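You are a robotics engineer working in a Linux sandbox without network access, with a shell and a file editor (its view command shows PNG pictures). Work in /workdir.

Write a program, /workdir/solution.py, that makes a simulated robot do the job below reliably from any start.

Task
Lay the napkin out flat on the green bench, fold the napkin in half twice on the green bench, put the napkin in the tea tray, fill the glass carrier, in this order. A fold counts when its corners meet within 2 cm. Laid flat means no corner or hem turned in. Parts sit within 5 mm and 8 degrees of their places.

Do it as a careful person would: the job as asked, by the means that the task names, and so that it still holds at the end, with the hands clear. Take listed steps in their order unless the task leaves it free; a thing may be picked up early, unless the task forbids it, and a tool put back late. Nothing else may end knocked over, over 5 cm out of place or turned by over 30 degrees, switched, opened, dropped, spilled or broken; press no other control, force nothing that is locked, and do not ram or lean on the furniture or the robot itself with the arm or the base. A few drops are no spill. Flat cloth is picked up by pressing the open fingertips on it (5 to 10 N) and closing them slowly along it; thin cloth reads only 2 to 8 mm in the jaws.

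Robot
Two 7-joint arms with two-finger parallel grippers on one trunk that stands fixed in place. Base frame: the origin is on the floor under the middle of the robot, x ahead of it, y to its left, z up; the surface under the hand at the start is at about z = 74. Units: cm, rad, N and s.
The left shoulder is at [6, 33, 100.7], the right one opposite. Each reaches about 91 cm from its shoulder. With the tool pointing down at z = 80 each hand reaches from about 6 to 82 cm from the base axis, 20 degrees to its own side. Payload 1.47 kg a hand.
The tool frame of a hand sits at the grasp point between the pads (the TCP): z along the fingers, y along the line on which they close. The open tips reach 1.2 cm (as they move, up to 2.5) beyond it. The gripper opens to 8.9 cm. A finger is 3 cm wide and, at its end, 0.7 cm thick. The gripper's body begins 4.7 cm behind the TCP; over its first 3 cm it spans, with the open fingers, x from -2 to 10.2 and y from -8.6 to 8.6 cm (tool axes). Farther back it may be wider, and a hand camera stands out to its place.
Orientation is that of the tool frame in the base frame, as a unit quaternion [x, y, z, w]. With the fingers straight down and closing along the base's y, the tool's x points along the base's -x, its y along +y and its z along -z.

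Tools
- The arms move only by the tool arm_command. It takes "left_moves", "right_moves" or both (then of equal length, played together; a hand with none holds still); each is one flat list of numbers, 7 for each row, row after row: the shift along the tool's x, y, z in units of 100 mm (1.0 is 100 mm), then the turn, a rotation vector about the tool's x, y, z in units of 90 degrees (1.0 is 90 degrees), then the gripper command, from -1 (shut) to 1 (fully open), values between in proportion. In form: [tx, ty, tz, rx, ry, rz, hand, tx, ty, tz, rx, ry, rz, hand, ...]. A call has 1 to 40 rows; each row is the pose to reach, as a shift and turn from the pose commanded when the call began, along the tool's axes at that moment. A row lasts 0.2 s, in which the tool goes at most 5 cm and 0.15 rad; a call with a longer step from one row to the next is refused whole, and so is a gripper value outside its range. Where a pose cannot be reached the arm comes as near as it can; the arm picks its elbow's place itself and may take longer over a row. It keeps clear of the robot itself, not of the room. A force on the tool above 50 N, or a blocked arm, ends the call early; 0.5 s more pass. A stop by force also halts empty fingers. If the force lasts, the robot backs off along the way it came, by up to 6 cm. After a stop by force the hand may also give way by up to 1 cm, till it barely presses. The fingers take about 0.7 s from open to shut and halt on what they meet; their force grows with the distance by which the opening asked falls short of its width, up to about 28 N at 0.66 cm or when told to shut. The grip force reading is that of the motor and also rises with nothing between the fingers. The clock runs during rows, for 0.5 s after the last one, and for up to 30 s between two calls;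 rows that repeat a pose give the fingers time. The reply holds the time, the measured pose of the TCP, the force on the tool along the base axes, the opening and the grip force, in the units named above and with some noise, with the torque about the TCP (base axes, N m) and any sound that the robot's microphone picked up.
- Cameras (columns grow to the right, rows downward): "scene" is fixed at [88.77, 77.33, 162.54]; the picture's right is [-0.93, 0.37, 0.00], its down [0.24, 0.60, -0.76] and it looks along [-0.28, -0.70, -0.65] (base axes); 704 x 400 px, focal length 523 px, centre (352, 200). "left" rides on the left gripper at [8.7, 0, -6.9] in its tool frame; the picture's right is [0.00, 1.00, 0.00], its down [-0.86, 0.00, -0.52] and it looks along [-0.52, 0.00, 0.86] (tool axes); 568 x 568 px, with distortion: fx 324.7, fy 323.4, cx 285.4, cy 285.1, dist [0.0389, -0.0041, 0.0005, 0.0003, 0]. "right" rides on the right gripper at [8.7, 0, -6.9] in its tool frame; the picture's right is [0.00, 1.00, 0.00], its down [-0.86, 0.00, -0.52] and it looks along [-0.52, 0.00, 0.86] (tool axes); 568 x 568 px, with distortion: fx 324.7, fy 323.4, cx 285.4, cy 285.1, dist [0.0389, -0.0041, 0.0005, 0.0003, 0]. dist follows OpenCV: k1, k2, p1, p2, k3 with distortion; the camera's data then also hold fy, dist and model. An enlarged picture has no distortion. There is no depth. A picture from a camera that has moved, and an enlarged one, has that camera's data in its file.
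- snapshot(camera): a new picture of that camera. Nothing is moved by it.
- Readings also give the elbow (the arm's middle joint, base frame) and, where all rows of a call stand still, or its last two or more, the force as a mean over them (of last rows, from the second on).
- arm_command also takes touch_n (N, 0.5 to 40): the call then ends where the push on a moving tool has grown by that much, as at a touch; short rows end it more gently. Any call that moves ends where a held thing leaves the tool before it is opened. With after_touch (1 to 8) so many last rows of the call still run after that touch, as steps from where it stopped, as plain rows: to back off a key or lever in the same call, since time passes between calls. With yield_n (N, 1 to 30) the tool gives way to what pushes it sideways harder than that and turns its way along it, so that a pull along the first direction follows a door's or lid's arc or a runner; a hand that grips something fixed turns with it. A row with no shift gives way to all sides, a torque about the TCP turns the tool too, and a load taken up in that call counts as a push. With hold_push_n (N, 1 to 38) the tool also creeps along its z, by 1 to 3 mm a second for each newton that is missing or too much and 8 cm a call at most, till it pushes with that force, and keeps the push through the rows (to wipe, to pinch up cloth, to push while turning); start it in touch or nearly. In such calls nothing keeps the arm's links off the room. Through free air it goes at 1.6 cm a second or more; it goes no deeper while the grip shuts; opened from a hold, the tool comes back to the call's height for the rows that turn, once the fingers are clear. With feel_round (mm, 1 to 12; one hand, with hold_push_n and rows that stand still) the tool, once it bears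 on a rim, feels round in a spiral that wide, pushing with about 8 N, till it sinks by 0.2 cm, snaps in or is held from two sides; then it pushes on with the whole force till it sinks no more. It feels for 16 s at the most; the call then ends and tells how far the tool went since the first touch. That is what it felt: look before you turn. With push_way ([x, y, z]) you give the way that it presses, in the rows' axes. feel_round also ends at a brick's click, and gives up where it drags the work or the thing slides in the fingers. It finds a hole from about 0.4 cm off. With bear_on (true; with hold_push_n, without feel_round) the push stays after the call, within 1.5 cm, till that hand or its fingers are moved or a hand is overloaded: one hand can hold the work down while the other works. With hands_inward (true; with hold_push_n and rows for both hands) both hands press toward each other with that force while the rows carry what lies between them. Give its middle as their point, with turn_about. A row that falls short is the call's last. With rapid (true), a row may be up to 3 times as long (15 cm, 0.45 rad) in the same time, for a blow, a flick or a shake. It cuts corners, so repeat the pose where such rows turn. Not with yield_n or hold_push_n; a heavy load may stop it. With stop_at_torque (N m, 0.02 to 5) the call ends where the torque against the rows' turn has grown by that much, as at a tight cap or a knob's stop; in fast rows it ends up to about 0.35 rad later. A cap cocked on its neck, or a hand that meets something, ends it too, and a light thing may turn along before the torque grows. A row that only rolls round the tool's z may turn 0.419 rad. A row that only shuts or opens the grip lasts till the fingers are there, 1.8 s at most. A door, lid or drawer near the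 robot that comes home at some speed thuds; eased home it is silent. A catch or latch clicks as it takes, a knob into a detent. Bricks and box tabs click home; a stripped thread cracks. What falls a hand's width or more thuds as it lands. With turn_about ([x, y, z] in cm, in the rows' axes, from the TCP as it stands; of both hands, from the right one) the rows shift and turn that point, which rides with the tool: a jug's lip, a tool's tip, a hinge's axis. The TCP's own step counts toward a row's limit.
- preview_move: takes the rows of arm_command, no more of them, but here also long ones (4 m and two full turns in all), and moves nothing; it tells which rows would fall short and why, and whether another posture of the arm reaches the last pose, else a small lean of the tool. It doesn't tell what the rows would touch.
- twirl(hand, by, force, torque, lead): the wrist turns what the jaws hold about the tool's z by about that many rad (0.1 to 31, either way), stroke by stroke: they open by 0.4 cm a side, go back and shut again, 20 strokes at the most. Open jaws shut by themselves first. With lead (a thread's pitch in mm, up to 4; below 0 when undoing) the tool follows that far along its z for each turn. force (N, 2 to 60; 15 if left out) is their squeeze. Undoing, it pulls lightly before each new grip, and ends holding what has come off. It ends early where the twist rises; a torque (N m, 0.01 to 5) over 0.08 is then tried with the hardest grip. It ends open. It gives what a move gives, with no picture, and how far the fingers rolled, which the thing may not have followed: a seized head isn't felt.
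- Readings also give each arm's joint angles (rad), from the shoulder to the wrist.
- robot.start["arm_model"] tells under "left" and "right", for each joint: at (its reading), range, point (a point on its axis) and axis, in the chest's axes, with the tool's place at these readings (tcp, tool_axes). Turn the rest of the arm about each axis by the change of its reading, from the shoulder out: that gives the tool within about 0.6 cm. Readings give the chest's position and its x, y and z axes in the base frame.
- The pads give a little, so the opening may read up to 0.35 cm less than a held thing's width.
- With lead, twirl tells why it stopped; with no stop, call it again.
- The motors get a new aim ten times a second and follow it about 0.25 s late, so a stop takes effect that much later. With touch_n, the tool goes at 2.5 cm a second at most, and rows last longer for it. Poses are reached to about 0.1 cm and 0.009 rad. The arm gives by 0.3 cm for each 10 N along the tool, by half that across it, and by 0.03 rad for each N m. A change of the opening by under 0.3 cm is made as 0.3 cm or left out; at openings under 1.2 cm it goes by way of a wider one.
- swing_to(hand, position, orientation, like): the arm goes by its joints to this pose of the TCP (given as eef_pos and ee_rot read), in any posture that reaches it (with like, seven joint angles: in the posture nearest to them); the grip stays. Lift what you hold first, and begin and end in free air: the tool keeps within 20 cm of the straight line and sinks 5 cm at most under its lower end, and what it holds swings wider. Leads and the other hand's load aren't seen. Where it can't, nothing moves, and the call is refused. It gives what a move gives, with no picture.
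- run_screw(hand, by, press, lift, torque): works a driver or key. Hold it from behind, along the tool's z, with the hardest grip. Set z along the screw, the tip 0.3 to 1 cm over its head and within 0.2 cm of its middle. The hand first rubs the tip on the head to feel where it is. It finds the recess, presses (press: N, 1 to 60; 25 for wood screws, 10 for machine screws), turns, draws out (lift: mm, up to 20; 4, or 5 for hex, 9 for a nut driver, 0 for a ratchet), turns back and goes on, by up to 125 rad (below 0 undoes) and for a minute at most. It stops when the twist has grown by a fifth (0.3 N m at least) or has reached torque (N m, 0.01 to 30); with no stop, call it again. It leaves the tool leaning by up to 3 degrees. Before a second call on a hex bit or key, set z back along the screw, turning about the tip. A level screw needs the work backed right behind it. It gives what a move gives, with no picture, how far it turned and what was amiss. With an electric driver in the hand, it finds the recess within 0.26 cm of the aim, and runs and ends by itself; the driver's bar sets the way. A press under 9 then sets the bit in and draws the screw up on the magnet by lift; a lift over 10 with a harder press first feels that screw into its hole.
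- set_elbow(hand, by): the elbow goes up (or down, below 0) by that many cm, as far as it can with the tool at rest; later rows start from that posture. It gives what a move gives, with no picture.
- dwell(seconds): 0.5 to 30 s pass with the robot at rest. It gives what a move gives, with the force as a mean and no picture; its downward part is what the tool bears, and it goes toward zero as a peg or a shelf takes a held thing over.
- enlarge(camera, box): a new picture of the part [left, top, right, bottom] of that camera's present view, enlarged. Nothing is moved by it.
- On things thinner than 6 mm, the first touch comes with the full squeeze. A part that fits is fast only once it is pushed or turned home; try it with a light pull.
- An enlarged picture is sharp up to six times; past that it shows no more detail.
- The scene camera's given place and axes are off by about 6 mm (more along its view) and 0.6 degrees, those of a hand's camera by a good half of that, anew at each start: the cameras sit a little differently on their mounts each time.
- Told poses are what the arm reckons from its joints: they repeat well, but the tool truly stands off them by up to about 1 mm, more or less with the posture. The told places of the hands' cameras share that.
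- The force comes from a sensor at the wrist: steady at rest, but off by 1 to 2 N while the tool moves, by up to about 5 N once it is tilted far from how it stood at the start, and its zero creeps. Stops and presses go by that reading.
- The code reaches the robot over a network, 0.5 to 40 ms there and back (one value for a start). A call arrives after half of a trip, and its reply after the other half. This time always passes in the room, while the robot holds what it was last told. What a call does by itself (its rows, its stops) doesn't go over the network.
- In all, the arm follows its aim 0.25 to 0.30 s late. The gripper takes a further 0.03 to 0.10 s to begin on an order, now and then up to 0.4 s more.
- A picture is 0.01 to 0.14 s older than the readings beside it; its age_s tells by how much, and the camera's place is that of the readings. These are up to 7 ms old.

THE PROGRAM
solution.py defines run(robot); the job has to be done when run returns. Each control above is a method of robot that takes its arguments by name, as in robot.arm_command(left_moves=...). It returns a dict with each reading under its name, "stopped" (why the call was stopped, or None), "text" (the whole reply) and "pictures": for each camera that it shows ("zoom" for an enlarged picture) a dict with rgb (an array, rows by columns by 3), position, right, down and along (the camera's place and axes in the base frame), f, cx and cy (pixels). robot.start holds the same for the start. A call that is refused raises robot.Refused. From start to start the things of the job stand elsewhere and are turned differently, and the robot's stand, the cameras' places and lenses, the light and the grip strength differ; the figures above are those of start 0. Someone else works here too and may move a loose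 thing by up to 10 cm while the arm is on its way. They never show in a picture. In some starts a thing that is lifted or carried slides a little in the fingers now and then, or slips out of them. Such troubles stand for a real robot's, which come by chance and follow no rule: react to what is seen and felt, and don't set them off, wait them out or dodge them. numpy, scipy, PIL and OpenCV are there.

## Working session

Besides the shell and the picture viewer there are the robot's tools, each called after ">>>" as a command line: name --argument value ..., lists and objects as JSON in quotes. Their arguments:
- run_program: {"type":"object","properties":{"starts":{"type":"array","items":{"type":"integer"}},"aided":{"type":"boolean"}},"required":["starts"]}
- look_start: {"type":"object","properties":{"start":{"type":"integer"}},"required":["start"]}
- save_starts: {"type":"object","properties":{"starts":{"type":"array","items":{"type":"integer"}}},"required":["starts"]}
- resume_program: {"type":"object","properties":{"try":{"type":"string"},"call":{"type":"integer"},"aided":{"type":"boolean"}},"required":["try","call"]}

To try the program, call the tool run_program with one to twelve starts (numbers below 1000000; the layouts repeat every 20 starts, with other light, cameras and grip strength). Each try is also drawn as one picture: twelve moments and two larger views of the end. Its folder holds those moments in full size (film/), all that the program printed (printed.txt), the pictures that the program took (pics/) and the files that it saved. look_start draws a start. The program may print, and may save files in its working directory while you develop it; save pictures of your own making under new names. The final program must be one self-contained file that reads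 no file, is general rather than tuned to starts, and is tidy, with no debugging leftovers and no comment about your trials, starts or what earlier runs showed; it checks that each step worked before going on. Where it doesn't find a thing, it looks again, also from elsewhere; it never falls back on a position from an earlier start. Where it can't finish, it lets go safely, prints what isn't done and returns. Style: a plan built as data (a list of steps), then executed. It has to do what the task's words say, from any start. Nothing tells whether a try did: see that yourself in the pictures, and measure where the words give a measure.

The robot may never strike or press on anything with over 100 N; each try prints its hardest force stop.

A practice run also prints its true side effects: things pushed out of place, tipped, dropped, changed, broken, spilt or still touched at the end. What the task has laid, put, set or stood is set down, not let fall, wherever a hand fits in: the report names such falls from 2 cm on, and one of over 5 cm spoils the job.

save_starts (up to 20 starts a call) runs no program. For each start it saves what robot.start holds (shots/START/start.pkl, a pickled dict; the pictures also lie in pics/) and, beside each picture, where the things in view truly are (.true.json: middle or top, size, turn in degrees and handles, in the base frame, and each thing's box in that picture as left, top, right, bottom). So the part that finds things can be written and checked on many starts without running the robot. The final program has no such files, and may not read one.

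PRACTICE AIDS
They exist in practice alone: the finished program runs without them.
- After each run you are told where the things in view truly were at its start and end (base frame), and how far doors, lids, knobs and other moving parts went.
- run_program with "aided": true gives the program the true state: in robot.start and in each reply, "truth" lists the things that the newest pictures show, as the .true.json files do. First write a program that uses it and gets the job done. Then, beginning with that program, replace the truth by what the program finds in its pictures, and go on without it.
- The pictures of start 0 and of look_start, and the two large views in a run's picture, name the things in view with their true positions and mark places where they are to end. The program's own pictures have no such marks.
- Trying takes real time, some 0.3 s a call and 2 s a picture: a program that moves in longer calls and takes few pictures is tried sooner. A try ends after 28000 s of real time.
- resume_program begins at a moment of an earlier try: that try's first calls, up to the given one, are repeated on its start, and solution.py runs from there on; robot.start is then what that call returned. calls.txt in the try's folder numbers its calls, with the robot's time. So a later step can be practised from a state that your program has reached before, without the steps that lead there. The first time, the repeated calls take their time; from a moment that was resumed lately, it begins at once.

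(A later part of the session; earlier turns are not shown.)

```bash
cd /workdir; ls; wc -l parts/*.py; cat dev/x23.py; cat parts/pb_plan.py
```

```text
dev
parts
parts_v1
parts_v10
parts_v11
parts_v12
parts_v13
parts_v14
parts_v15
parts_v3
parts_v4
parts_v5
parts_v6
parts_v7
parts_v8
parts_v9
pics
runs
shots
solution.py
start0
viz
    90 parts/p1_geometry.py
    90 parts/p2_view.py
   247 parts/p3_cloth.py
   160 parts/p4_things.py
   341 parts/p5_arms.py
   190 parts/p6_bench.py
   205 parts/p7_pinch.py
   365 parts/p8_napkin.py
   230 parts/p9_fold.py
   173 parts/pa_glasses.py
    64 parts/pb_plan.py
  2155 total
def gap_now(n):
    C=own(); return np.sort(norm(C[:,None]-C)[np.triu_indices(4,1)])[n]
def probe(F,side,ds):
    arms,b=F.arms,F.bench
    if not F.tops: return
    def P(d): return np.array([-d*.7071,-d*.7071 if side==0 else -NAPKIN+d*.7071])
    way=heading(F.top_at(P(0))-F.top_at(P(4)))
    yaw=min((way+90)%180+np.array([0,180]),key=lambda y:abs(y-arms.pose('right').yaw)+1e3*(not 35<y-bearing('right',F.top_at(P(0)))<325))
    s=b.surface(b.napkin)-BENCH
    poses=[tips_pose('right',F.top_at(P(d))+0.7*unit(way),s+0.04*F.folds,yaw) for d in ds]
    ok=[clearance(p,b.posts())>0.2 for p in poses]; ds=[d for d,o in zip(ds,ok) if o]; poses=[d for d,o in zip(poses,ok) if o]
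    if len(ds)<2: trace('   probe no room'); return
    if not arms.travel({'right':poses[0].raised(2)}): return
    arms.move({'right':poses[0].raised(1.5),'rows':4}); f0=arms.force('right')[2]; out=[]; L0=np.mean([w.local(own()[:,:2]) for c,w in F.tops],0)
    for d,p in zip(ds,poses):
        arms.move({'right':arms.pose('right').but(z=p.z+1.0)},{'right':p.raised(1.0)},{'right':p.raised(0.4)},{'right':p,'step':0.2},{'right':p,'rows':3})
        out.append((d,'%d'%round(1000*(arms.pose('right').tip[2]-s-BENCH)),round(arms.force('right')[2]-f0,2)))
    arms.move({'right':arms.pose('right').raised(3)},step=1.5)
    L=np.mean([w.local(own()[:,:2]) for c,w in F.tops],0)
    trace('PROBE',F.folds,side,round(s,1),out,'before',L0.round(2).tolist(),'after',L.round(2).tolist(),'lean',norm(poses[0].lean).round())
def run(robot):
    global LEAD
    v=int(os.getcwd().split('start')[-1]); robot=Spy(robot); rnd=random.Random(v); EXP['until']=560
    arms=Arms(robot); bench=Bench(arms); S=Spreader(arms,bench); F=Folder(arms,bench,S); L=Loader(arms,bench); fails=0
    while fails<6 and DBG['t']<EXP['until']:
        try:
            if not bench.known: bench.survey()
            EXP.update(shift1=LEAD[0],shift2=LEAD[1]); trace('EXP',EXP)
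            L.make_room(); F.lay_out(); trace('DONE lay_flat'); trace('FLAT',0,own().tolist())
            F.fold_once(); F.look()
            if v%3==0:
                for side in (0,1): probe(F,side,(4,1.4,0.7,-1.5))
                F.look()
            if gap_now(1)>2.0 and DBG['t']<430: trace('UNFOLD strip'); continue
            F.fold_again(); F.look(); probe(F,0,(4,2.0,1.5,1.0,0.5,-2)); trace_gaps('   probed')
            if gap_now(5)<2.6:
                F.put_in_tray(); F.look(); probe(F,0,(4,2.0,1.5,1.0,0.5)); trace_gaps('   probed')
            if DBG['t']>EXP['until']-130: break
            trace('UNFOLD stack')
        except Failure as e:
            trace('FAIL',e); fails+=1; L.give_up(); S.fingers.give_up(); S.held={}
            if isinstance(e,Moved): bench.known=False
        except Exception as e:
            import traceback; trace('FAIL EXC',traceback.format_exc()); fails+=3; S.fingers.give_up(); S.held={}
# ---------------------------------------------------------------- the plan
@dataclass
class Step:
    """A part of the job. Its check returns what is amiss, if anything."""
    name: str
    act: object
    check: object = None
    back_to: str = None     # the step to begin again with when it goes wrong; by default itself
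    tries: int = 3
    undo: object = None     # what is done first if its check finds something amiss


def make_plan(spreader, folder, loader):
    room = "make room for the napkin"
    return [Step(room, loader.make_room),
            Step("lay the napkin out flat", spreader.lay_flat, None, room),
            Step("fold the napkin in half", folder.fold_once, folder.check_strip, room, 10, folder.open_strip),
            Step("fold the napkin in half again", folder.fold_again, folder.check_stack, room, 10, folder.open_stack),
            Step("put the napkin in the tray", folder.put_in_tray, folder.check_stack, room, 6, folder.open_stack),
            *(Step(f"stand glass {number} in the carrier", loader.load_glass) for number in (1, 2, 3, 4))]


def execute(plan, bench, let_go):
    """Do the steps in order, going back where one fails. Returns what is not done."""
    names, amiss, index = [step.name for step in plan], {}, 0
    while index < len(plan):
        step = plan[index]
        try:
            if not bench.known:
                bench.survey()
            step.act()
            amiss[step.name], stuck = step.check and step.check(), False
            if amiss[step.name] and step.undo and step.tries > 1:
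                step.undo()
        except (Failure, bench.arms.robot.Refused) as failure:
            amiss[step.name], stuck = str(failure), True
            let_go()
            bench.known &= not isinstance(failure, Moved)
        print(f"{step.name}: {amiss[step.name] or 'done'}")
        trace("STEP", step.name, ":", amiss[step.name])  # DBG
        step.tries -= bool(amiss[step.name])
        if DBG["t"] > EXP["until"] and index < 5: step.tries = 0  # DBG
        if amiss[step.name] and step.tries > 0:
            index = names.index(step.back_to or step.name)
        elif stuck:
            break
        else:
            index += 1
    return [name for name in names[:index] if amiss[name]] + names[index:]


def run(robot):
    arms = Arms(robot)
    bench = Bench(arms)
    spreader, loader = Spreader(arms, bench), Loader(arms, bench)

    def let_go():
        loader.give_up()
        spreader.fingers.give_up()

    undone = execute(make_plan(spreader, Folder(arms, bench, spreader), loader), bench, let_go)
    for hand in HANDS:
        arms.park(hand)
    print("Not done: " + "; ".join(undone) if undone else "The job is done.")
```

```bash
cd /workdir; cat parts/p9_fold.py
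```

```text
# ---------------------------------------------------------------- folding the napkin and moving it
RUN = 23.0                          # length of the drag that lays a fold down
FOLD_PINCH, GATHER = 3.6, 6.8       # openings of the jaws for the first fold and for the second
LEAD = (0.25, 0.1)                  # how far beyond the middle line the fingers take the napkin for them
TOP_LAYER = {1: (16.4, NAPKIN), 2: (16.3, 16.3)}    # its size after one fold and after two


def are_workable(poses):
    return all(within_reach(*entry) for entry in poses.items()) and gap_between(poses) > 2.0


class Folder:
    """Folds the napkin by lifting it at its middle line and drawing it down with both halves trailing."""

    def __init__(self, arms, bench, spreader):
        self.arms, self.bench, self.spreader, self.fingers = arms, bench, spreader, spreader.fingers
        self.folds = 0              # how many it has; 0 also while it is lifted
        self.ahead = None           # heading from the first fold to the hems
        self.margins = None         # those of the weave at the far left corner, which stays on top
        self.seen = []              # the newest views of the folded napkin
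        self.tops = []              # and those that show a smooth top layer, each with its weave

    def take(self, holds, pinch, least, most):
        """Pinch pleats, and smooth them away again if one is too thin or too thick. True if they are held."""
        if not self.fingers.approach(holds):
            raise Failure("the hands did not get over the napkin")
        if len(pinch(holds)) == len(holds) and all(least < self.arms.width(hand) < most for hand in holds):
            return True
        trace("   AGAIN", [self.arms.width(h) for h in holds])  # DBG
        self.fingers.smooth(holds)
        self.arms.withdraw()
        return False

    def carry(self, *stops, **options):
        if self.arms.move(*stops, **options) or not all(self.arms.holds(hand) for hand in HANDS if hand in stops[0]):
            raise Failure("the napkin slipped from the fingers or caught on something")

    def drape_poses(self, holds, middle, way, height, trail=0.0):
        """The poses of two hands that hold a fold across a way, with its middle at a place and height."""
        left, right = (holds[hand].pose.tip[:2] for hand in HANDS)
        turn = wrap(way - 90 - heading(left - right), 180)
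        half = norm(left - right) / 2 * unit(heading(left - right) + turn)
        return {hand: tips_pose(hand, middle + SIDE[hand] * half, height, hold.pose.yaw + turn, 0.0,
                                turned(hold.pose.lean, turn) - trail * hold.trail * unit(way))
                for hand, hold in holds.items()}

    def runway(self, holds, wish, way, width):
        """The place nearest to a wish at which a drag along a way can end, with room for cloth and hands."""
        posts, pleat = self.bench.posts(), holds["left"].pleat
        axes, best = unit(way + np.array([0, 90])), (np.inf, None)
        for shift in sorted(itertools.product(np.arange(-8, 9), np.arange(-3, 3.1, 0.5)), key=norm):
            end = wish + shift @ axes
            local = np.abs((posts[:, :2] - end) @ axes.T + ((RUN - pleat) / 2, 0)) - ((RUN + pleat) / 2 + 1, width / 2)
            room = (norm(np.maximum(local, 0)) + np.minimum(local.max(1), 0) - posts[:, 2]).min()
            cost = 0.2 * norm(shift) + max(0.0, 1.0 - room)
            if cost >= best[0]:
                continue
            low = [self.drape_poses(holds, end + ahead * unit(way), way, 0.4) for ahead in (-4, 0, pleat + 0.5)]
            room = min(clearance(pose.but(grip=3.0), posts) for stop in low for pose in stop.values())
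            low.append(self.drape_poses(holds, end, way, 0.4, 1))
            room = min(room, *(clearance(pose, posts) for pose in low[-1].values()))
            cost += 4 * max(0.0, 0.9 - room)
            high = self.drape_poses(holds, end - RUN * unit(way), way, NAPKIN / 2 - pleat + 3)
            if cost < best[0] and room > 0.2 and all(map(are_workable, low + [high])):
                best = (cost, end)
        trace("   runway", best, wish)  # DBG
        return best[1]

    def drape(self, holds, end, way):
        """Let the napkin hang from its pleats, then draw it down toward end, flat enough to sweep the hems back."""
        arms, pleat = self.arms, holds["left"].pleat
        left, right = (holds[hand].pose.tip[:2] for hand in HANDS)
        hang, folds, self.folds = NAPKIN / 2 - pleat, self.folds, 0
        swing = wrap(heading(left - right) + 90 - way, 180)
        self.carry(*(self.drape_poses(holds, between((left + right) / 2, end - RUN * unit(way), share),
                                      way + (1 - share) * swing, height)
                     for share, height in ((0, 7), (0.4, hang), (1, hang + 3))), step=3.5)
        arms.reading = arms.robot.dwell(seconds=1.0)
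        trace_gaps("   hung way %.0f" % way)  # DBG
        self.carry(*(self.drape_poses(holds, end - rest * unit(way), way, height, trail) for rest, height, trail
                     in ((RUN - 1, hang + 1.2, 0), (12, hang - 2.3, 0), (2, 1.6, 1), (0, 0.4, 1))), step=2.0)
        trace_gaps("   landed")  # DBG
        self.lay_over(self.drape_poses(holds, end, way, 0.4), way, pleat)
        self.folds, self.bench.napkin = folds + 1, end - (NAPKIN / 4 - pleat) * unit(way)

    def lay_over(self, poses, way, pleat):
        """Open the jaws a little, push the standing pleats over forward and press them down."""
        def shifted(ahead, up):
            return {hand: tips_pose(hand, pose.tip[:2] + ahead * unit(way), 0.35 + up, pose.yaw, 3.0, pose.lean)
                    for hand, pose in poses.items()}

        ajar = {hand: self.arms.pose(hand).but(grip=1.6).over(0.3) for hand in HANDS}
        self.arms.move({**ajar, "rows": 3}, shifted(0, 0.1), shifted(0.5, 0.6 * pleat),
                       shifted(1.5 + 0.6 * pleat, 0.45 * pleat), shifted(1.5 + 0.7 * pleat, 0.1), step=0.9)
        self.arms.move(shifted(1.5 + 0.7 * pleat, 5.0))
        self.arms.withdraw()

    def fold_once(self):
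        for inside in (2.5, 3.3, 2.9, 3.7, 4.5):
            weaves = [cloth.weave for cloth in self.bench.see_both_ways(44, BENCH + 0.2) if cloth.weave]
            trace("   weaves", [(len(w.found), w.margins, w.at((0, 0))) for w in weaves])  # DBG
            if not weaves:
                raise Failure("the napkin does not lie smooth")
            self.margins, (centre, self.ahead) = weaves[0].margins, self.bench.free_spot()
            holds = {}
            for hand in HANDS:
                points = [(ahead + LEAD[0], SIDE[hand] * (NAPKIN / 2 - inside)) for ahead in (-3, 0, 3)]
                near, middle, far = np.mean([weave.at(points) for weave in weaves], 0)
                holds[hand] = self.fingers.pressing(hand, middle, heading(far - near) + 180 - 90 * SIDE[hand],
                                                    FOLD_PINCH, play=0.0)
            if None not in holds.values():
                end = self.runway(holds, centre - 14 * unit(self.ahead), self.ahead + 180, NAPKIN)
                if end is not None and self.take(holds, self.fingers.pinch, 0.175, 0.5):
                    return self.drape(holds, end, self.ahead + 180)
        raise Failure("the fingers got no even hold on the napkin's middle")

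    def fold_again(self):
        for at_fold, at_hems in ((2.4, 1.8), (2.9, 1.3), (2.0, 2.3), (2.4, 1.8)):
            if not self.tops:
                raise Failure("the folded napkin does not lie smooth")
            outline = np.vstack(self.outlines())
            beside = outline[np.abs(outline[:, 1] + NAPKIN / 2) < 4, 0]
            fold, hems = np.median(beside[beside < -8]), min(0.0, np.median(beside[beside > -8]))
            lines = {"left": (fold + at_fold, LEAD[1] + 0.2), "right": (hems - at_hems, LEAD[1])}
            lines = {hand: self.top_at([(ahead, lead - NAPKIN / 2 + aside) for aside in (-3.4, 0, 3.4)])
                     for hand, (ahead, lead) in lines.items()}
            trace("   sides", fold, hems, [(l[1], heading(l[2] - l[0])) for l in lines.values()])  # DBG
            holds, end = self.second_holds(lines)
            if self.take(holds, self.fingers.gather, 0.225, 0.5):
                return self.drape(holds, end, self.ahead - 90)
            self.look()
        raise Failure("the fingers got no even hold on the folded napkin")

    def second_holds(self, lines):
        """Holds with the jaws closing along these lines, the left hand leant under the right; and the drag's end."""
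        for lean in (28, 31, 34):
            holds = {hand: self.fingers.pressing(hand, middle, heading(left - right) - 90 * SIDE[hand], GATHER,
                                                 [lean * (hand == "left")], 0)
                     for hand, (right, middle, left) in lines.items()}
            if None not in holds.values() and are_workable({hand: hold.pose for hand, hold in holds.items()}):
                middle, way = np.mean([hold.pose.tip[:2] for hold in holds.values()], 0), self.ahead - 90
                holds["right"].trail = 45.0
                end = self.runway(holds, middle + 7 * unit(way), way, NAPKIN / 2 + 2)
                if end is not None:
                    return holds, end
        raise Failure("there is no room for the second fold")

    def frame(self, way):
        return [np.mean(values, 0) for values in zip(*(cloth.frame(way) for cloth in self.seen))]

    def shift(self, goal, square_to):
        """Gather the folded napkin beside its fold, draw it down at a goal and smooth it there."""
        arms, floor = self.arms, self.bench.surface(goal) - BENCH
        middle, turn, size = self.frame(self.ahead - 90)
        offset = (size[0] / 2 - 1.6 - OPEN / 2) * unit(turn) + 2.0 * unit(turn + 90)
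        hold = self.fingers.pressing("right", middle + offset, turn - 90, OPEN, play=0.0)
        self.folds = 0
        if hold is None:
            raise Failure("there is no room to take the folded napkin")
        hold.way = turn     # the finger nearer to the corners stays where it is, so that they stay together
        if not self.take({"right": hold}, self.fingers.gather, 0.1, OPEN):
            raise Failure("the fingers got no hold on the folded napkin")
        swing = wrap(square_to - turn, 90)
        start, way = arms.pose("right"), turn + swing
        end = goal + turned(offset, swing) - (hold.pleat - 1) * unit(way)

        def at(ahead, height):
            return {"right": tips_pose("right", end + ahead * unit(way), floor + height, hold.pose.yaw + swing)}

        self.carry(*({"right": start.but(xy=start.xy - back * unit(turn)).over(height)}
                     for back, height in ((2, 4), (4, 10.5))), step=2.0)
        trace_gaps("   up")  # DBG
        # The tray's rim sweeps the hanging corners back, and the step back at the end turns the fold forward.
        descent = ((-18, 10), (-13, 7.5), (-9, 6.5), (-3.5, 4.9)) if floor else ((-9, 10), (-3.5, 5.6))
        self.carry(at(*descent[0]), step=3.0)
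        self.carry(*(at(*stop) for stop in descent[1:]), at(1, 2.2), at(0, 0.7), step=1.2)
        trace_gaps("   landed %s" % arms.force("right"))  # DBG
        self.fingers.smooth({"right": hold})
        self.folds, self.ahead, self.bench.napkin = 2, way + 90, goal

    def put_in_tray(self):
        self.shift(self.bench.tray[:2], self.bench.tray[2])

    def look(self):
        """Look at the folded napkin and read the weave of its top layer."""
        z = self.bench.surface(self.bench.napkin) + 0.3 + 0.1 * self.folds
        view = (43, z) if self.folds == 1 else (32, z, 4 * unit(self.ahead + 45))
        self.seen = self.bench.see_both_ways(*view)
        self.ahead = self.frame(self.ahead)[1]
        self.tops = [(cloth, weave) for cloth in self.seen
                     if (weave := cloth.top_layer(self.ahead, self.margins, np.array(TOP_LAYER[self.folds])))]
        dump_views("strip" if self.folds == 1 else "stack" if z < BENCH + 0.7 else "tray", self.seen, self.ahead + 90 + 90 * self.folds, self.margins)  # DBG
        trace_fold("fold%d" % self.folds if z < BENCH + 0.7 else "tray", self.seen[0], self.ahead + 90 + 90 * self.folds)  # DBG

    def top_at(self, points):
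        """The places of points of the top layer, given from its far left corner."""
        return np.mean([weave.at(points) for _, weave in self.tops], 0)

    def outlines(self):
        """The outline in each view, as points given in the same way."""
        return [weave.local(cloth.outline) for cloth, weave in self.tops]

    def lay_out(self):
        """Lay the napkin out flat, after opening it if it is folded."""
        if self.folds == 2 and self.bench.surface(self.bench.napkin) > BENCH:
            self.shift(*self.bench.free_spot())
            self.look()
        folds, self.folds = self.folds, 0
        if folds == 2:
            self.open_stack()
        elif folds == 1 and self.tops:
            self.open_strip()
        self.spreader.lay_flat()

    def open_strip(self):
        left, right = self.top_at([(0, 0), (0, -NAPKIN)])
        self.spreader.unfold(self.seen[0], Tip(left, (self.ahead + 180, self.ahead + 270), match=1.0, shared=1),
                             Tip(right, (self.ahead + 90, self.ahead + 180), match=1.0, shared=0))

    def open_stack(self):
        middle, turn, _ = self.frame(self.ahead)
        axes, outer = unit(turn + np.array([0, 90])), self.seen[0].ends_of_side(turn)[1]
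        top = self.top_at((0, 0)) if self.tops else None
        if top is None or norm(top - outer) > 3:
            top = outer - (0.8, 1.2) @ axes
        upper, other = (Tip(xy, (turn + 180, turn + 270), match=1.0, shared=0)
                        for xy in (top, outer - (0.8, 0.8) @ axes))
        self.spreader.unfold(self.seen[0], upper, other, middle - 11 * axes[1])
```

```bash
cd /workdir; cat parts/p8_napkin.py
```

```text
# ---------------------------------------------------------------- laying the napkin out
BACK = 0.7          # a hand lands this far inward, so that the cloth outside its fingers is not turned under


@dataclass
class Lay:
    """A way to lay the napkin down: the holds, the heading of the drag and the hands' yaws in it."""
    holds: dict
    cost: float
    by_hem: bool = False    # whether the holds are the two ends of one hem
    way: float = None
    yaws: dict = None


def are_neighbours(a, b):
    """Whether two tips look like the two ends of one hem."""
    return (None not in (a.missing, b.missing) or None not in (a.shared, b.shared)
            or a.is_corner and b.is_corner and sum(a.stripes + b.stripes) % 2 == 1
            and 20 < norm(a.xy - b.xy) < NAPKIN + 2.5)


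def shared_hem(tip, other):
    """Which hem of a corner leads to its neighbour: by the stripes, or else by the way that it points."""
    if tip.shared is not None:
        return tip.shared
    if tip.missing is None and sum(tip.stripes) == 1:
        return tip.stripes.index(sum(other.stripes) // 2)
    return min((0, 1), key=lambda side: abs(wrap(heading(other.xy - tip.xy) - tip.hems[side])))


class Spreader:
    """Lifts the napkin by the best corners in sight and drags it down onto the bench, till it lies flat."""

    def __init__(self, arms, bench):
        self.arms, self.bench, self.fingers = arms, bench, Fingers(arms, bench)
        self.held = {}              # the holds that hands still have
        self.failed = []            # the hands and tips of pinches that came to nothing
        self.used = []              # where the hands let go after the last lay by a hem
        self.repeats = 0            # how often in a row that hem was used
        self.flings = 0             # how often the napkin was laid down since it was last let go
        self.touches = []           # what was done to smooth it since then
        self.centre, self.turn = None, 0.0

    def lay_flat(self):
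        self.held, self.touches = self.fingers.still_held(self.held), []
        for attempt in range(70):
            cloth = self.bench.see_napkin("left" if "right" in self.held else "right", whole=not self.held)
            self.centre, self.turn = self.bench.free_spot()
            remedy = self.remedy(cloth, slack=0.9 + 0.02 * max(0, attempt - 20))
            trace("REMEDY", remedy and remedy.__name__, self.touches.count(remedy))  # DBG
            if remedy is None:
                return
            if DBG["t"] > EXP["until"]: break  # DBG
            if remedy == self.lay_anew or self.touches.count(remedy) == 2:
                self.lay_anew(cloth)
            else:
                self.touches.append(remedy)
                remedy(cloth)
        raise Failure("the napkin did not come to lie flat")

    def remedy(self, cloth, slack):
        """What the napkin needs next; None if it lies flat, square and clear of other things."""
        if self.held or cloth.area < 0.88 * NAPKIN ** 2 or cloth.worst_corner().missing > 2.9:
            return self.lay_anew
        trace("   worst", cloth.worst_corner().due, cloth.worst_corner().missing, bool(cloth.weave))  # DBG
        if cloth.worst_corner().missing > slack:
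            return self.unroll
        middle, turn, _ = cloth.frame(0)
        posts = self.bench.posts()
        crowded = (square_distance(posts[:, :2], middle, turn, NAPKIN / 2) < posts[:, 2]).any()
        if crowded and abs((self.centre - middle) @ unit(turn + 90)) > 1.0:
            return self.draw_aside
        if self.square_up not in self.touches or slack < cloth.stray() < 1.5:
            return self.square_up
        if cloth.stray() > slack:
            return self.lay_anew
        trace("   skew", cloth.weave.skew)  # DBG
        return self.unshear if abs(cloth.weave.skew) > 0.6 and self.touches.count(self.unshear) < 2 else None

    def lay_anew(self, cloth):
        """Take the next step toward having the napkin by two corners and laying it down."""
        self.touches = []
        lay = self.cheapest(self.pairs(cloth), cloth)
        if self.held and self.flings < 2 and not (lay and lay.by_hem):
            self.lay_by_one()
        elif lay and self.flings < 7 and all(lay.holds.get(hand) is self.held[hand] for hand in self.held):
            self.take_and_lay(lay)
        elif self.held:
            self.let_go(self.held)
        else:
            raise Failure("no part of the napkin is in reach")

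    def unfold(self, cloth, upper, other, aside=None):
        """Lay a folded napkin down open by two corners, after taking the upper one aside if it covers the other."""
        self.centre, self.turn = self.bench.free_spot()
        if aside is not None:
            upper = self.peel(upper, aside)
        lay = upper and self.cheapest([(0.0, upper, other)], cloth)
        if lay and all(lay.holds[hand] is hold for hand, hold in self.held.items()):
            self.take_and_lay(lay)
        self.held = {hand: replace(hold, tip=replace(hold.tip, shared=None)) for hand, hold in self.held.items()}

    def peel(self, tip, aside):
        """Pinch the top layer's corner with the right hand and take it aside. Returns it as it is then, or None."""
        for deeper in (0.0, 1.0, 2.0):
            holds = self.fingers.options("right", replace(tip, xy=tip.xy - deeper * unit(tip.outward)))
            hold = max((hold for hold in holds if hold.way == tip.hems[0] + 180),
                       key=lambda hold: hold.pose.yaw, default=None)
            if hold and self.fingers.approach({"right": hold}) and self.fingers.pinch({"right": hold}):
                self.held = {"right": hold}
                self.arms.move({"right": self.arms.pose("right").over(6)},
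                               {"right": tips_pose("right", aside, 12, hold.pose.yaw - 90)}, step=3.5)
                trace_truth("   peeled")  # DBG
                self.note_holds()
                break
        return self.held["right"].tip if self.held else None

    def let_go(self, hands, pull=0.0):
        self.fingers.iron({hand: self.held.pop(hand) for hand in list(hands)}, pull)
        self.flings *= bool(self.held)

    def note_holds(self):
        self.held = {hand: hold.carried_to(self.arms.pose(hand))
                     for hand, hold in self.fingers.still_held(self.held).items()}

    def take_and_lay(self, lay):
        new = {hand: hold for hand, hold in lay.holds.items() if hand not in self.held}
        self.repeats = self.repeats + 1 if self.is_used(lay.holds) else 1
        reached = self.fingers.approach(new)
        aimed = {hand: self.fingers.aim(hand, hold) if reached else None for hand, hold in new.items()}
        if None not in aimed.values():
            self.held.update(self.fingers.pinch(aimed))
        self.note_holds()
        self.failed += [(hand, hold.tip.xy) for hand, hold in new.items() if hand not in self.held
                        and (aimed[hand] is None or None not in aimed.values())]
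        if len(self.held) == len(lay.holds):
            self.failed, self.used = [], []
            if len(lay.holds) == 1 or not self.lay_by_two(replace(lay, holds=self.held)) and self.held:
                self.lay_by_one()
            self.bench.napkin = self.centre

    def square_up(self, cloth):
        """Press on the corners, two at a time, and draw them out to those of a square."""
        tips = cloth.corners()
        corners = np.array([tip.xy for tip in tips])
        centre = corners.mean(0)
        turn = wrap(heading(corners - centre) - (135, 225, 315, 45)).mean()
        ahead = np.clip((self.centre - centre) @ unit(turn), -5, 5)
        goals = square(centre + ahead * unit(turn), turn, NAPKIN / 2 + 0.3)
        inward = square(0, turn, -1) * [[1.1 if tip.missing < 0.9 else 2.4] for tip in tips]
        for ends, way in [((0, 1), turn + 180), ((3, 2), turn)][::-1 if ahead > 0 else 1]:
            self.fingers.stroke({hand: (corners[end] + inward[end], goals[end] + inward[end] + 0.2 * unit(way))
                                 for hand, end in zip(HANDS, ends)})
            corners, ahead = corners + ahead * unit(turn), 0.0

    def unshear(self, cloth):
        """Draw out the shorter diagonal of the napkin."""
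        corners, skew = cloth.weave.corners, cloth.weave.skew
        ways = unit(heading(corners - corners.mean(0)))
        starts = corners - 4.5 * ways
        self.fingers.stroke({hand: (starts[end], starts[end] + (abs(skew) / 4 + 0.6) * ways[end])
                             for hand, end in zip(HANDS, (3, 1) if skew > 0 else (0, 2))}, 6)

    def unroll(self, cloth):
        """Wipe a corner that is turned in outward."""
        tip = cloth.worst_corner()
        way, length = heading(tip.due - cloth.centre), min(OPEN, 2 * tip.missing + 3.6)
        holds = [(hand, hold) for hand, turn in itertools.product(HANDS, (90, 270))
                 if (hold := self.fingers.pressing(hand, tip.due - length / 2 * unit(way), way + turn, length))]
        if holds:
            hand, hold = min(holds, key=lambda entry: entry[1].cost + abs(entry[1].pose.yaw - 150) / 200
                             + 0.5 * (entry[0] == "left"))
            trace("   wipe", hand, hold.pose.numbers, way)  # DBG
            self.fingers.wipe(hand, replace(hold, way=way))

    def draw_aside(self, cloth):
        """Slide the napkin sideways to its free spot, by two places of the hem that leads."""
        middle, turn, _ = cloth.frame(0)
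        shift = (self.centre - middle) @ unit(turn + 90)
        hand = "left" if shift > 0 else "right"
        for ahead in (9, -9):
            start = middle + ahead * unit(turn) + SIDE[hand] * (NAPKIN / 2 - 3.5) * unit(turn + 90)
            self.fingers.stroke({hand: (start, start + shift * unit(turn + 90))})

    def is_used(self, holds):
        return all(any(norm(hold.tip.xy - place) < 9 for place in self.used) for hold in holds.values())

    def pairs(self, cloth):
        """Pairs of tips to lift the napkin by, each with a price; a tip and None for one hand."""
        own = [hold.tip for hold in self.held.values()]
        tips = own + [tip for tip in cloth.tips() if all(norm(tip.xy - other.xy) > 9 for other in own)]
        if cloth.area > 0.72 * NAPKIN ** 2:
            corners = [next((tip for tip in own if norm(tip.xy - corner.xy) < 7), corner)
                       for corner in cloth.corners()]
            for a, b in zip(corners, np.roll(corners, 1)):
                alike = a.is_corner and b.is_corner and sum(a.stripes + b.stripes) % 2 == 0
                if are_neighbours(a, b):
                    yield a.doubt + b.doubt + 2 * alike + max(0.0, 32 - norm(a.xy - b.xy)) / 2, a, b
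        for a, b in itertools.product([tip for tip in tips if tip.is_corner or tip in own], tips + cloth.edges()):
            apart = norm(a.xy - b.xy)
            if are_neighbours(a, b):
                yield 2 + a.doubt + b.doubt + max(0.0, 32 - apart) / 3, a, b
            elif 25 < apart < 48:
                yield 16 + a.doubt + b.doubt / 2 + max(0.0, 36 - apart) / 3 + b.opening / 30, a, b
        for tip in [] if own else tips + cloth.edges():
            yield 30 + (tip.doubt if tip.is_corner else 20 - norm(tip.xy - cloth.centre) / 3), tip, None

    def cheapest(self, pairs, cloth):
        """The cheapest lay by one of these pairs that the arms can do, or None."""
        best = Lay({}, np.inf)
        for price, a, b in sorted(pairs, key=lambda pair: pair[0]):
            for ends in ((a, b), (b, a)):
                tips = {hand: tip for hand, tip in zip(HANDS, ends) if tip is not None}
                kept = {hand: hold for hand, hold in self.held.items() if tips[hand] is hold.tip}
                cost = price + 4 * ("right" not in tips) + 5 * (len(kept) < len(self.held))
                if b is not None:
                    swing = abs(wrap(heading(ends[0].xy - ends[1].xy) - 90))
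                    cost += swing / 60 if swing < 150 else np.inf
                if cost >= best.cost:
                    continue
                options = [[kept[hand]] if hand in kept else self.fingers.options(hand, tip)
                           for hand, tip in tips.items()]
                lays = [self.priced(dict(zip(tips, holds)), cost, cloth) for holds in itertools.product(*options)]
                for lay in sorted(lays, key=lambda lay: lay.cost):
                    if lay.cost < best.cost and (b is None or self.path(lay)):
                        best = lay
        if best.holds: trace("holds", best.cost, best.way, "hem" if best.by_hem else "any", {h: (k.tip.xy, round(k.tip.match, 2), k.tip.stripes, k.pose.numbers[3:6].round(), round(k.way)) for h, k in best.holds.items()}, best.yaws)  # DBG
        return best if best.holds else None

    def priced(self, holds, cost, cloth):
        """The lay that goes with some holds. Jaws that close across the hem would crease all of it."""
        cost += sum(hold.cost for hold in holds.values())
        cost += sum(6 for hand, place in self.failed if hand in holds and norm(holds[hand].tip.xy - place) < 2)
        # If a hem did not get the napkin open, it may be a fold that only looks like one.
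        cost += (1.5 if cloth.area > 0.93 * NAPKIN ** 2 else 5.0) * self.repeats * self.is_used(holds)
        if len(holds) == 1:
            return Lay(holds, cost)
        left, right = (holds[hand].tip for hand in HANDS)
        across, by_hem = 90 + wrap(heading(left.xy - right.xy) - 90), are_neighbours(left, right)
        inward = (cloth.centre - left.xy) @ unit(across - 90) > 0
        if by_hem and shared_hem(left, right) != shared_hem(right, left):
            inward = shared_hem(left, right) == 0
        way, yaws = self.turn + 180 * inward, {}
        cost += 2.5 * (inward and cloth.area > 0.8 * NAPKIN ** 2)       # the outward drag has the longer run-up
        for hand, tip, other, side in zip(HANDS, (left, right), (right, left), (1, -1)):
            turn = self.turn + 90 - across
            if by_hem:      # the corner's own hem turns into the line between the hands
                turn += wrap(heading(other.xy - tip.xy) - tip.hems[shared_hem(tip, other)])
            wanted = holds[hand].pose.yaw + turn
            limits = bearing(hand, self.centre + 13 * side * unit(self.turn + 90)) + np.array([42, 318])
            yaws[hand] = float(np.clip(wanted, *limits))
            cost += (abs(wanted - yaws[hand]) + abs(wrap(yaws[hand] - self.turn, 180))) / 30 + abs(turn) / 300
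        return Lay(holds, cost, by_hem, way, yaws)

    def path(self, lay, span=None):
        """The stops that lift the napkin by two holds and those that lay it down; None if there is no way."""
        holds, way, line = lay.holds, lay.way, self.turn + 90
        shut = {hand: hold.with_jaws(hold.pose, 0.0) for hand, hold in holds.items()}
        left, right = (shut[hand].tip[:2] for hand in HANDS)
        span = span or float(np.clip(norm(left - right) - 1.0, 20.0, 28.0))
        outside = np.array([turned(holds[hand].tip.xy - shut[hand].tip[:2], lay.yaws[hand] - shut[hand].yaw)
                            for hand in HANDS]) * lay.by_hem
        ahead, aside = np.clip(outside @ unit(way), 1.5, 4.0), -outside.mean(0) @ unit(line)
        length = 30.0 - ahead.mean() if lay.by_hem else 30.0
        offsets = {hand: side * span / 2 * unit(line) + (ahead.mean() - gap) * unit(way)
                   for hand, side, gap in zip(HANDS, (1, -1), ahead)}

        def poses(middle, height, turn=0.0, yaws=lay.yaws):
            return {hand: tips_pose(hand, middle + turned(offset, turn), height, yaws[hand])
                    for hand, offset in offsets.items()}

        for shift in sorted(np.arange(-3, 5, 0.5), key=abs):
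            end = self.centre + (NAPKIN / 2 - ahead.mean()) * unit(way) + (aside - shift) * unit(line)
            landing = {hand: self.landing(hand, holds[hand], end + offsets[hand], lay.yaws[hand]) for hand in holds}
            if None not in landing.values():
                break
        else:
            return None
        run = next((run for run in range(40, 26, -1) if (end - run * unit(way))[0] > 24 and all(
            within_reach(*entry) for entry in poses(end - run * unit(way), length + 3).items())), None)
        if run is None:
            return None
        rise = [{hand: leant_to_reach(hand, pose.over(12)) for hand, pose in shut.items()}]
        for share in (0.33, 0.66, 1):
            rise.append(poses(between((left + right) / 2, self.centre + aside * unit(line), share),
                              min(length + 5, between(18, 1.6 * length, share)),
                              (1 - share) * wrap(heading(left - right) - line),
                              {hand: between(shut[hand].yaw, lay.yaws[hand], share) for hand in holds}))
        # The hanging napkin is swung outward and drawn back fast, so that its lower hem lands trailing.
        swing = ((run, length + 3, max(2, round((run - 14) / 8.5))), (run - 11, length + 2, 1),
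                 (0.6 * run - 1, length - 9, 1), (0.2 * run + 5, 12, 1))
        down = [{**poses(end - rest * unit(way), height), "rows": rows, "step": 14.8}
                for rest, height, rows in swing]
        landed = {hand: pose.over(0.6).but(xy=pose.xy - BACK * holds[hand].outward(pose))
                  for hand, pose in landing.items()}
        down += [{**{hand: pose.over(4) for hand, pose in landing.items()}, "step": 2.5}, {**landed, "step": 1.2}]
        opened = {hand: hold.pose for hand, hold in holds.items()}
        coming = [{**opened, hand: leant_to_reach(hand, opened[hand].over(height))}
                  for hand in HANDS for height in (6, 18) if holds[HANDS[hand == "left"]] in self.held.values()
                  and hand not in self.held]
        if min(gap_between(stop) for stop in [opened, shut, *coming, *rise, down[0], landed]) < 2.0:
            return None
        self.run = run  # DBG
        return rise, down

    def landing(self, hand, hold, xy, yaw):
        """The pose, if any, in which a shut hand can press its pleat on the bench at xy and open."""
        opened = hold.with_jaws(Pose(*xy, 0, yaw, grip=0.0), hold.pose.grip + SPREAD)
        room = self.fingers.pressing(hand, opened.xy, yaw, opened.grip)
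        fits = room and abs(room.pose.yaw - yaw) < 1 and self.bench.surface(xy) == BENCH
        return hold.with_jaws(room.pose, 0.0) if fits else None

    def lay_by_two(self, lay):
        """Let the napkin hang from both hands, draw it taut and drag it down. False if that went wrong."""
        arms, line = self.arms, unit(self.turn + 90)
        path = self.path(lay)
        done = path is not None and not arms.move(*path[0]) and all(map(arms.holds, HANDS))
        if done:
            arms.move({hand: arms.pose(hand).but(xy=arms.pose(hand).xy + 7 * side * line)
                       for hand, side in zip(HANDS, (1, -1))}, step=1.0, touch_n=2.5)
            taut = (arms.pose("left").tip - arms.pose("right").tip)[:2] @ line
            trace("   taut", taut, "run", self.run, [arms.width(h) for h in HANDS])  # DBG
            trace_truth("   hung")  # DBG
            rise, down = self.path(lay, float(np.clip(taut - 0.8, 20.0, 31.0))) or path
            done = not arms.move(rise[-1], *down, fast=True) and all(map(arms.holds, HANDS))
            trace_truth("   laid %s" % [arms.pose(h).tip[:2].round(1) for h in HANDS])  # DBG
        self.note_holds()
        if done and lay.by_hem:
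            self.used = [hold.tip.xy for hold in self.held.values()]
            self.let_go(HANDS, BACK + 0.8)
        elif done:
            best = max(HANDS, key=lambda hand: self.held[hand].tip.match)
            self.flings += 2
            self.let_go([hand for hand in HANDS if hand != best or not self.held[best].tip.is_corner])
        elif len(self.held) == 2:
            self.fingers.give_up()
            self.held = {}
        return done

    def lay_by_one(self):
        """Let the napkin hang from one hand and drag it down slantwise, for the other hand to take."""
        (hand, hold), = self.held.items()
        arms, side = self.arms, SIDE[hand]
        other, length = HANDS[hand == "left"], 43.5
        way = self.turn + 180 - side * (28 if hand == "right" else 12)
        end = self.centre + 13.5 * unit(self.turn + 180) + side * (11 if hand == "right" else 6) * unit(self.turn + 90)
        yaw = hold.pose.yaw + wrap(way - hold.tip.outward + (0, 70, -70)[self.flings % 3])
        yaw = np.clip(yaw, *(bearing(hand, end) + np.array([50, 310])))
        self.flings += 1
        run = next((run for run in range(54, 30, -1)
                    if within_reach(hand, tips_pose(hand, end - run * unit(way), length + 1.5, yaw))), 30)
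        arms.park(other)
        start = arms.pose(hand)
        stopped = arms.move({hand: leant_to_reach(hand, start.but(z=start.z + 12))},
                            {hand: tips_pose(hand, self.centre, length + 4, yaw)}, step=7.0, fast=True)
        down = [{hand: tips_pose(hand, end - rest * unit(way), height, yaw), "step": step} for rest, height, step
                in ((run, length + 1.5, 11), (run / 2 + 2, length / 2 + 3, 11), (6, 6, 11), (0, 4, 2.5))]
        stopped = stopped or arms.move(*down, fast=True)
        trace_truth("   kite %s run %d" % (self.flings, run))  # DBG
        self.note_holds()
        if stopped:
            self.fingers.give_up()
            self.held = {}
```

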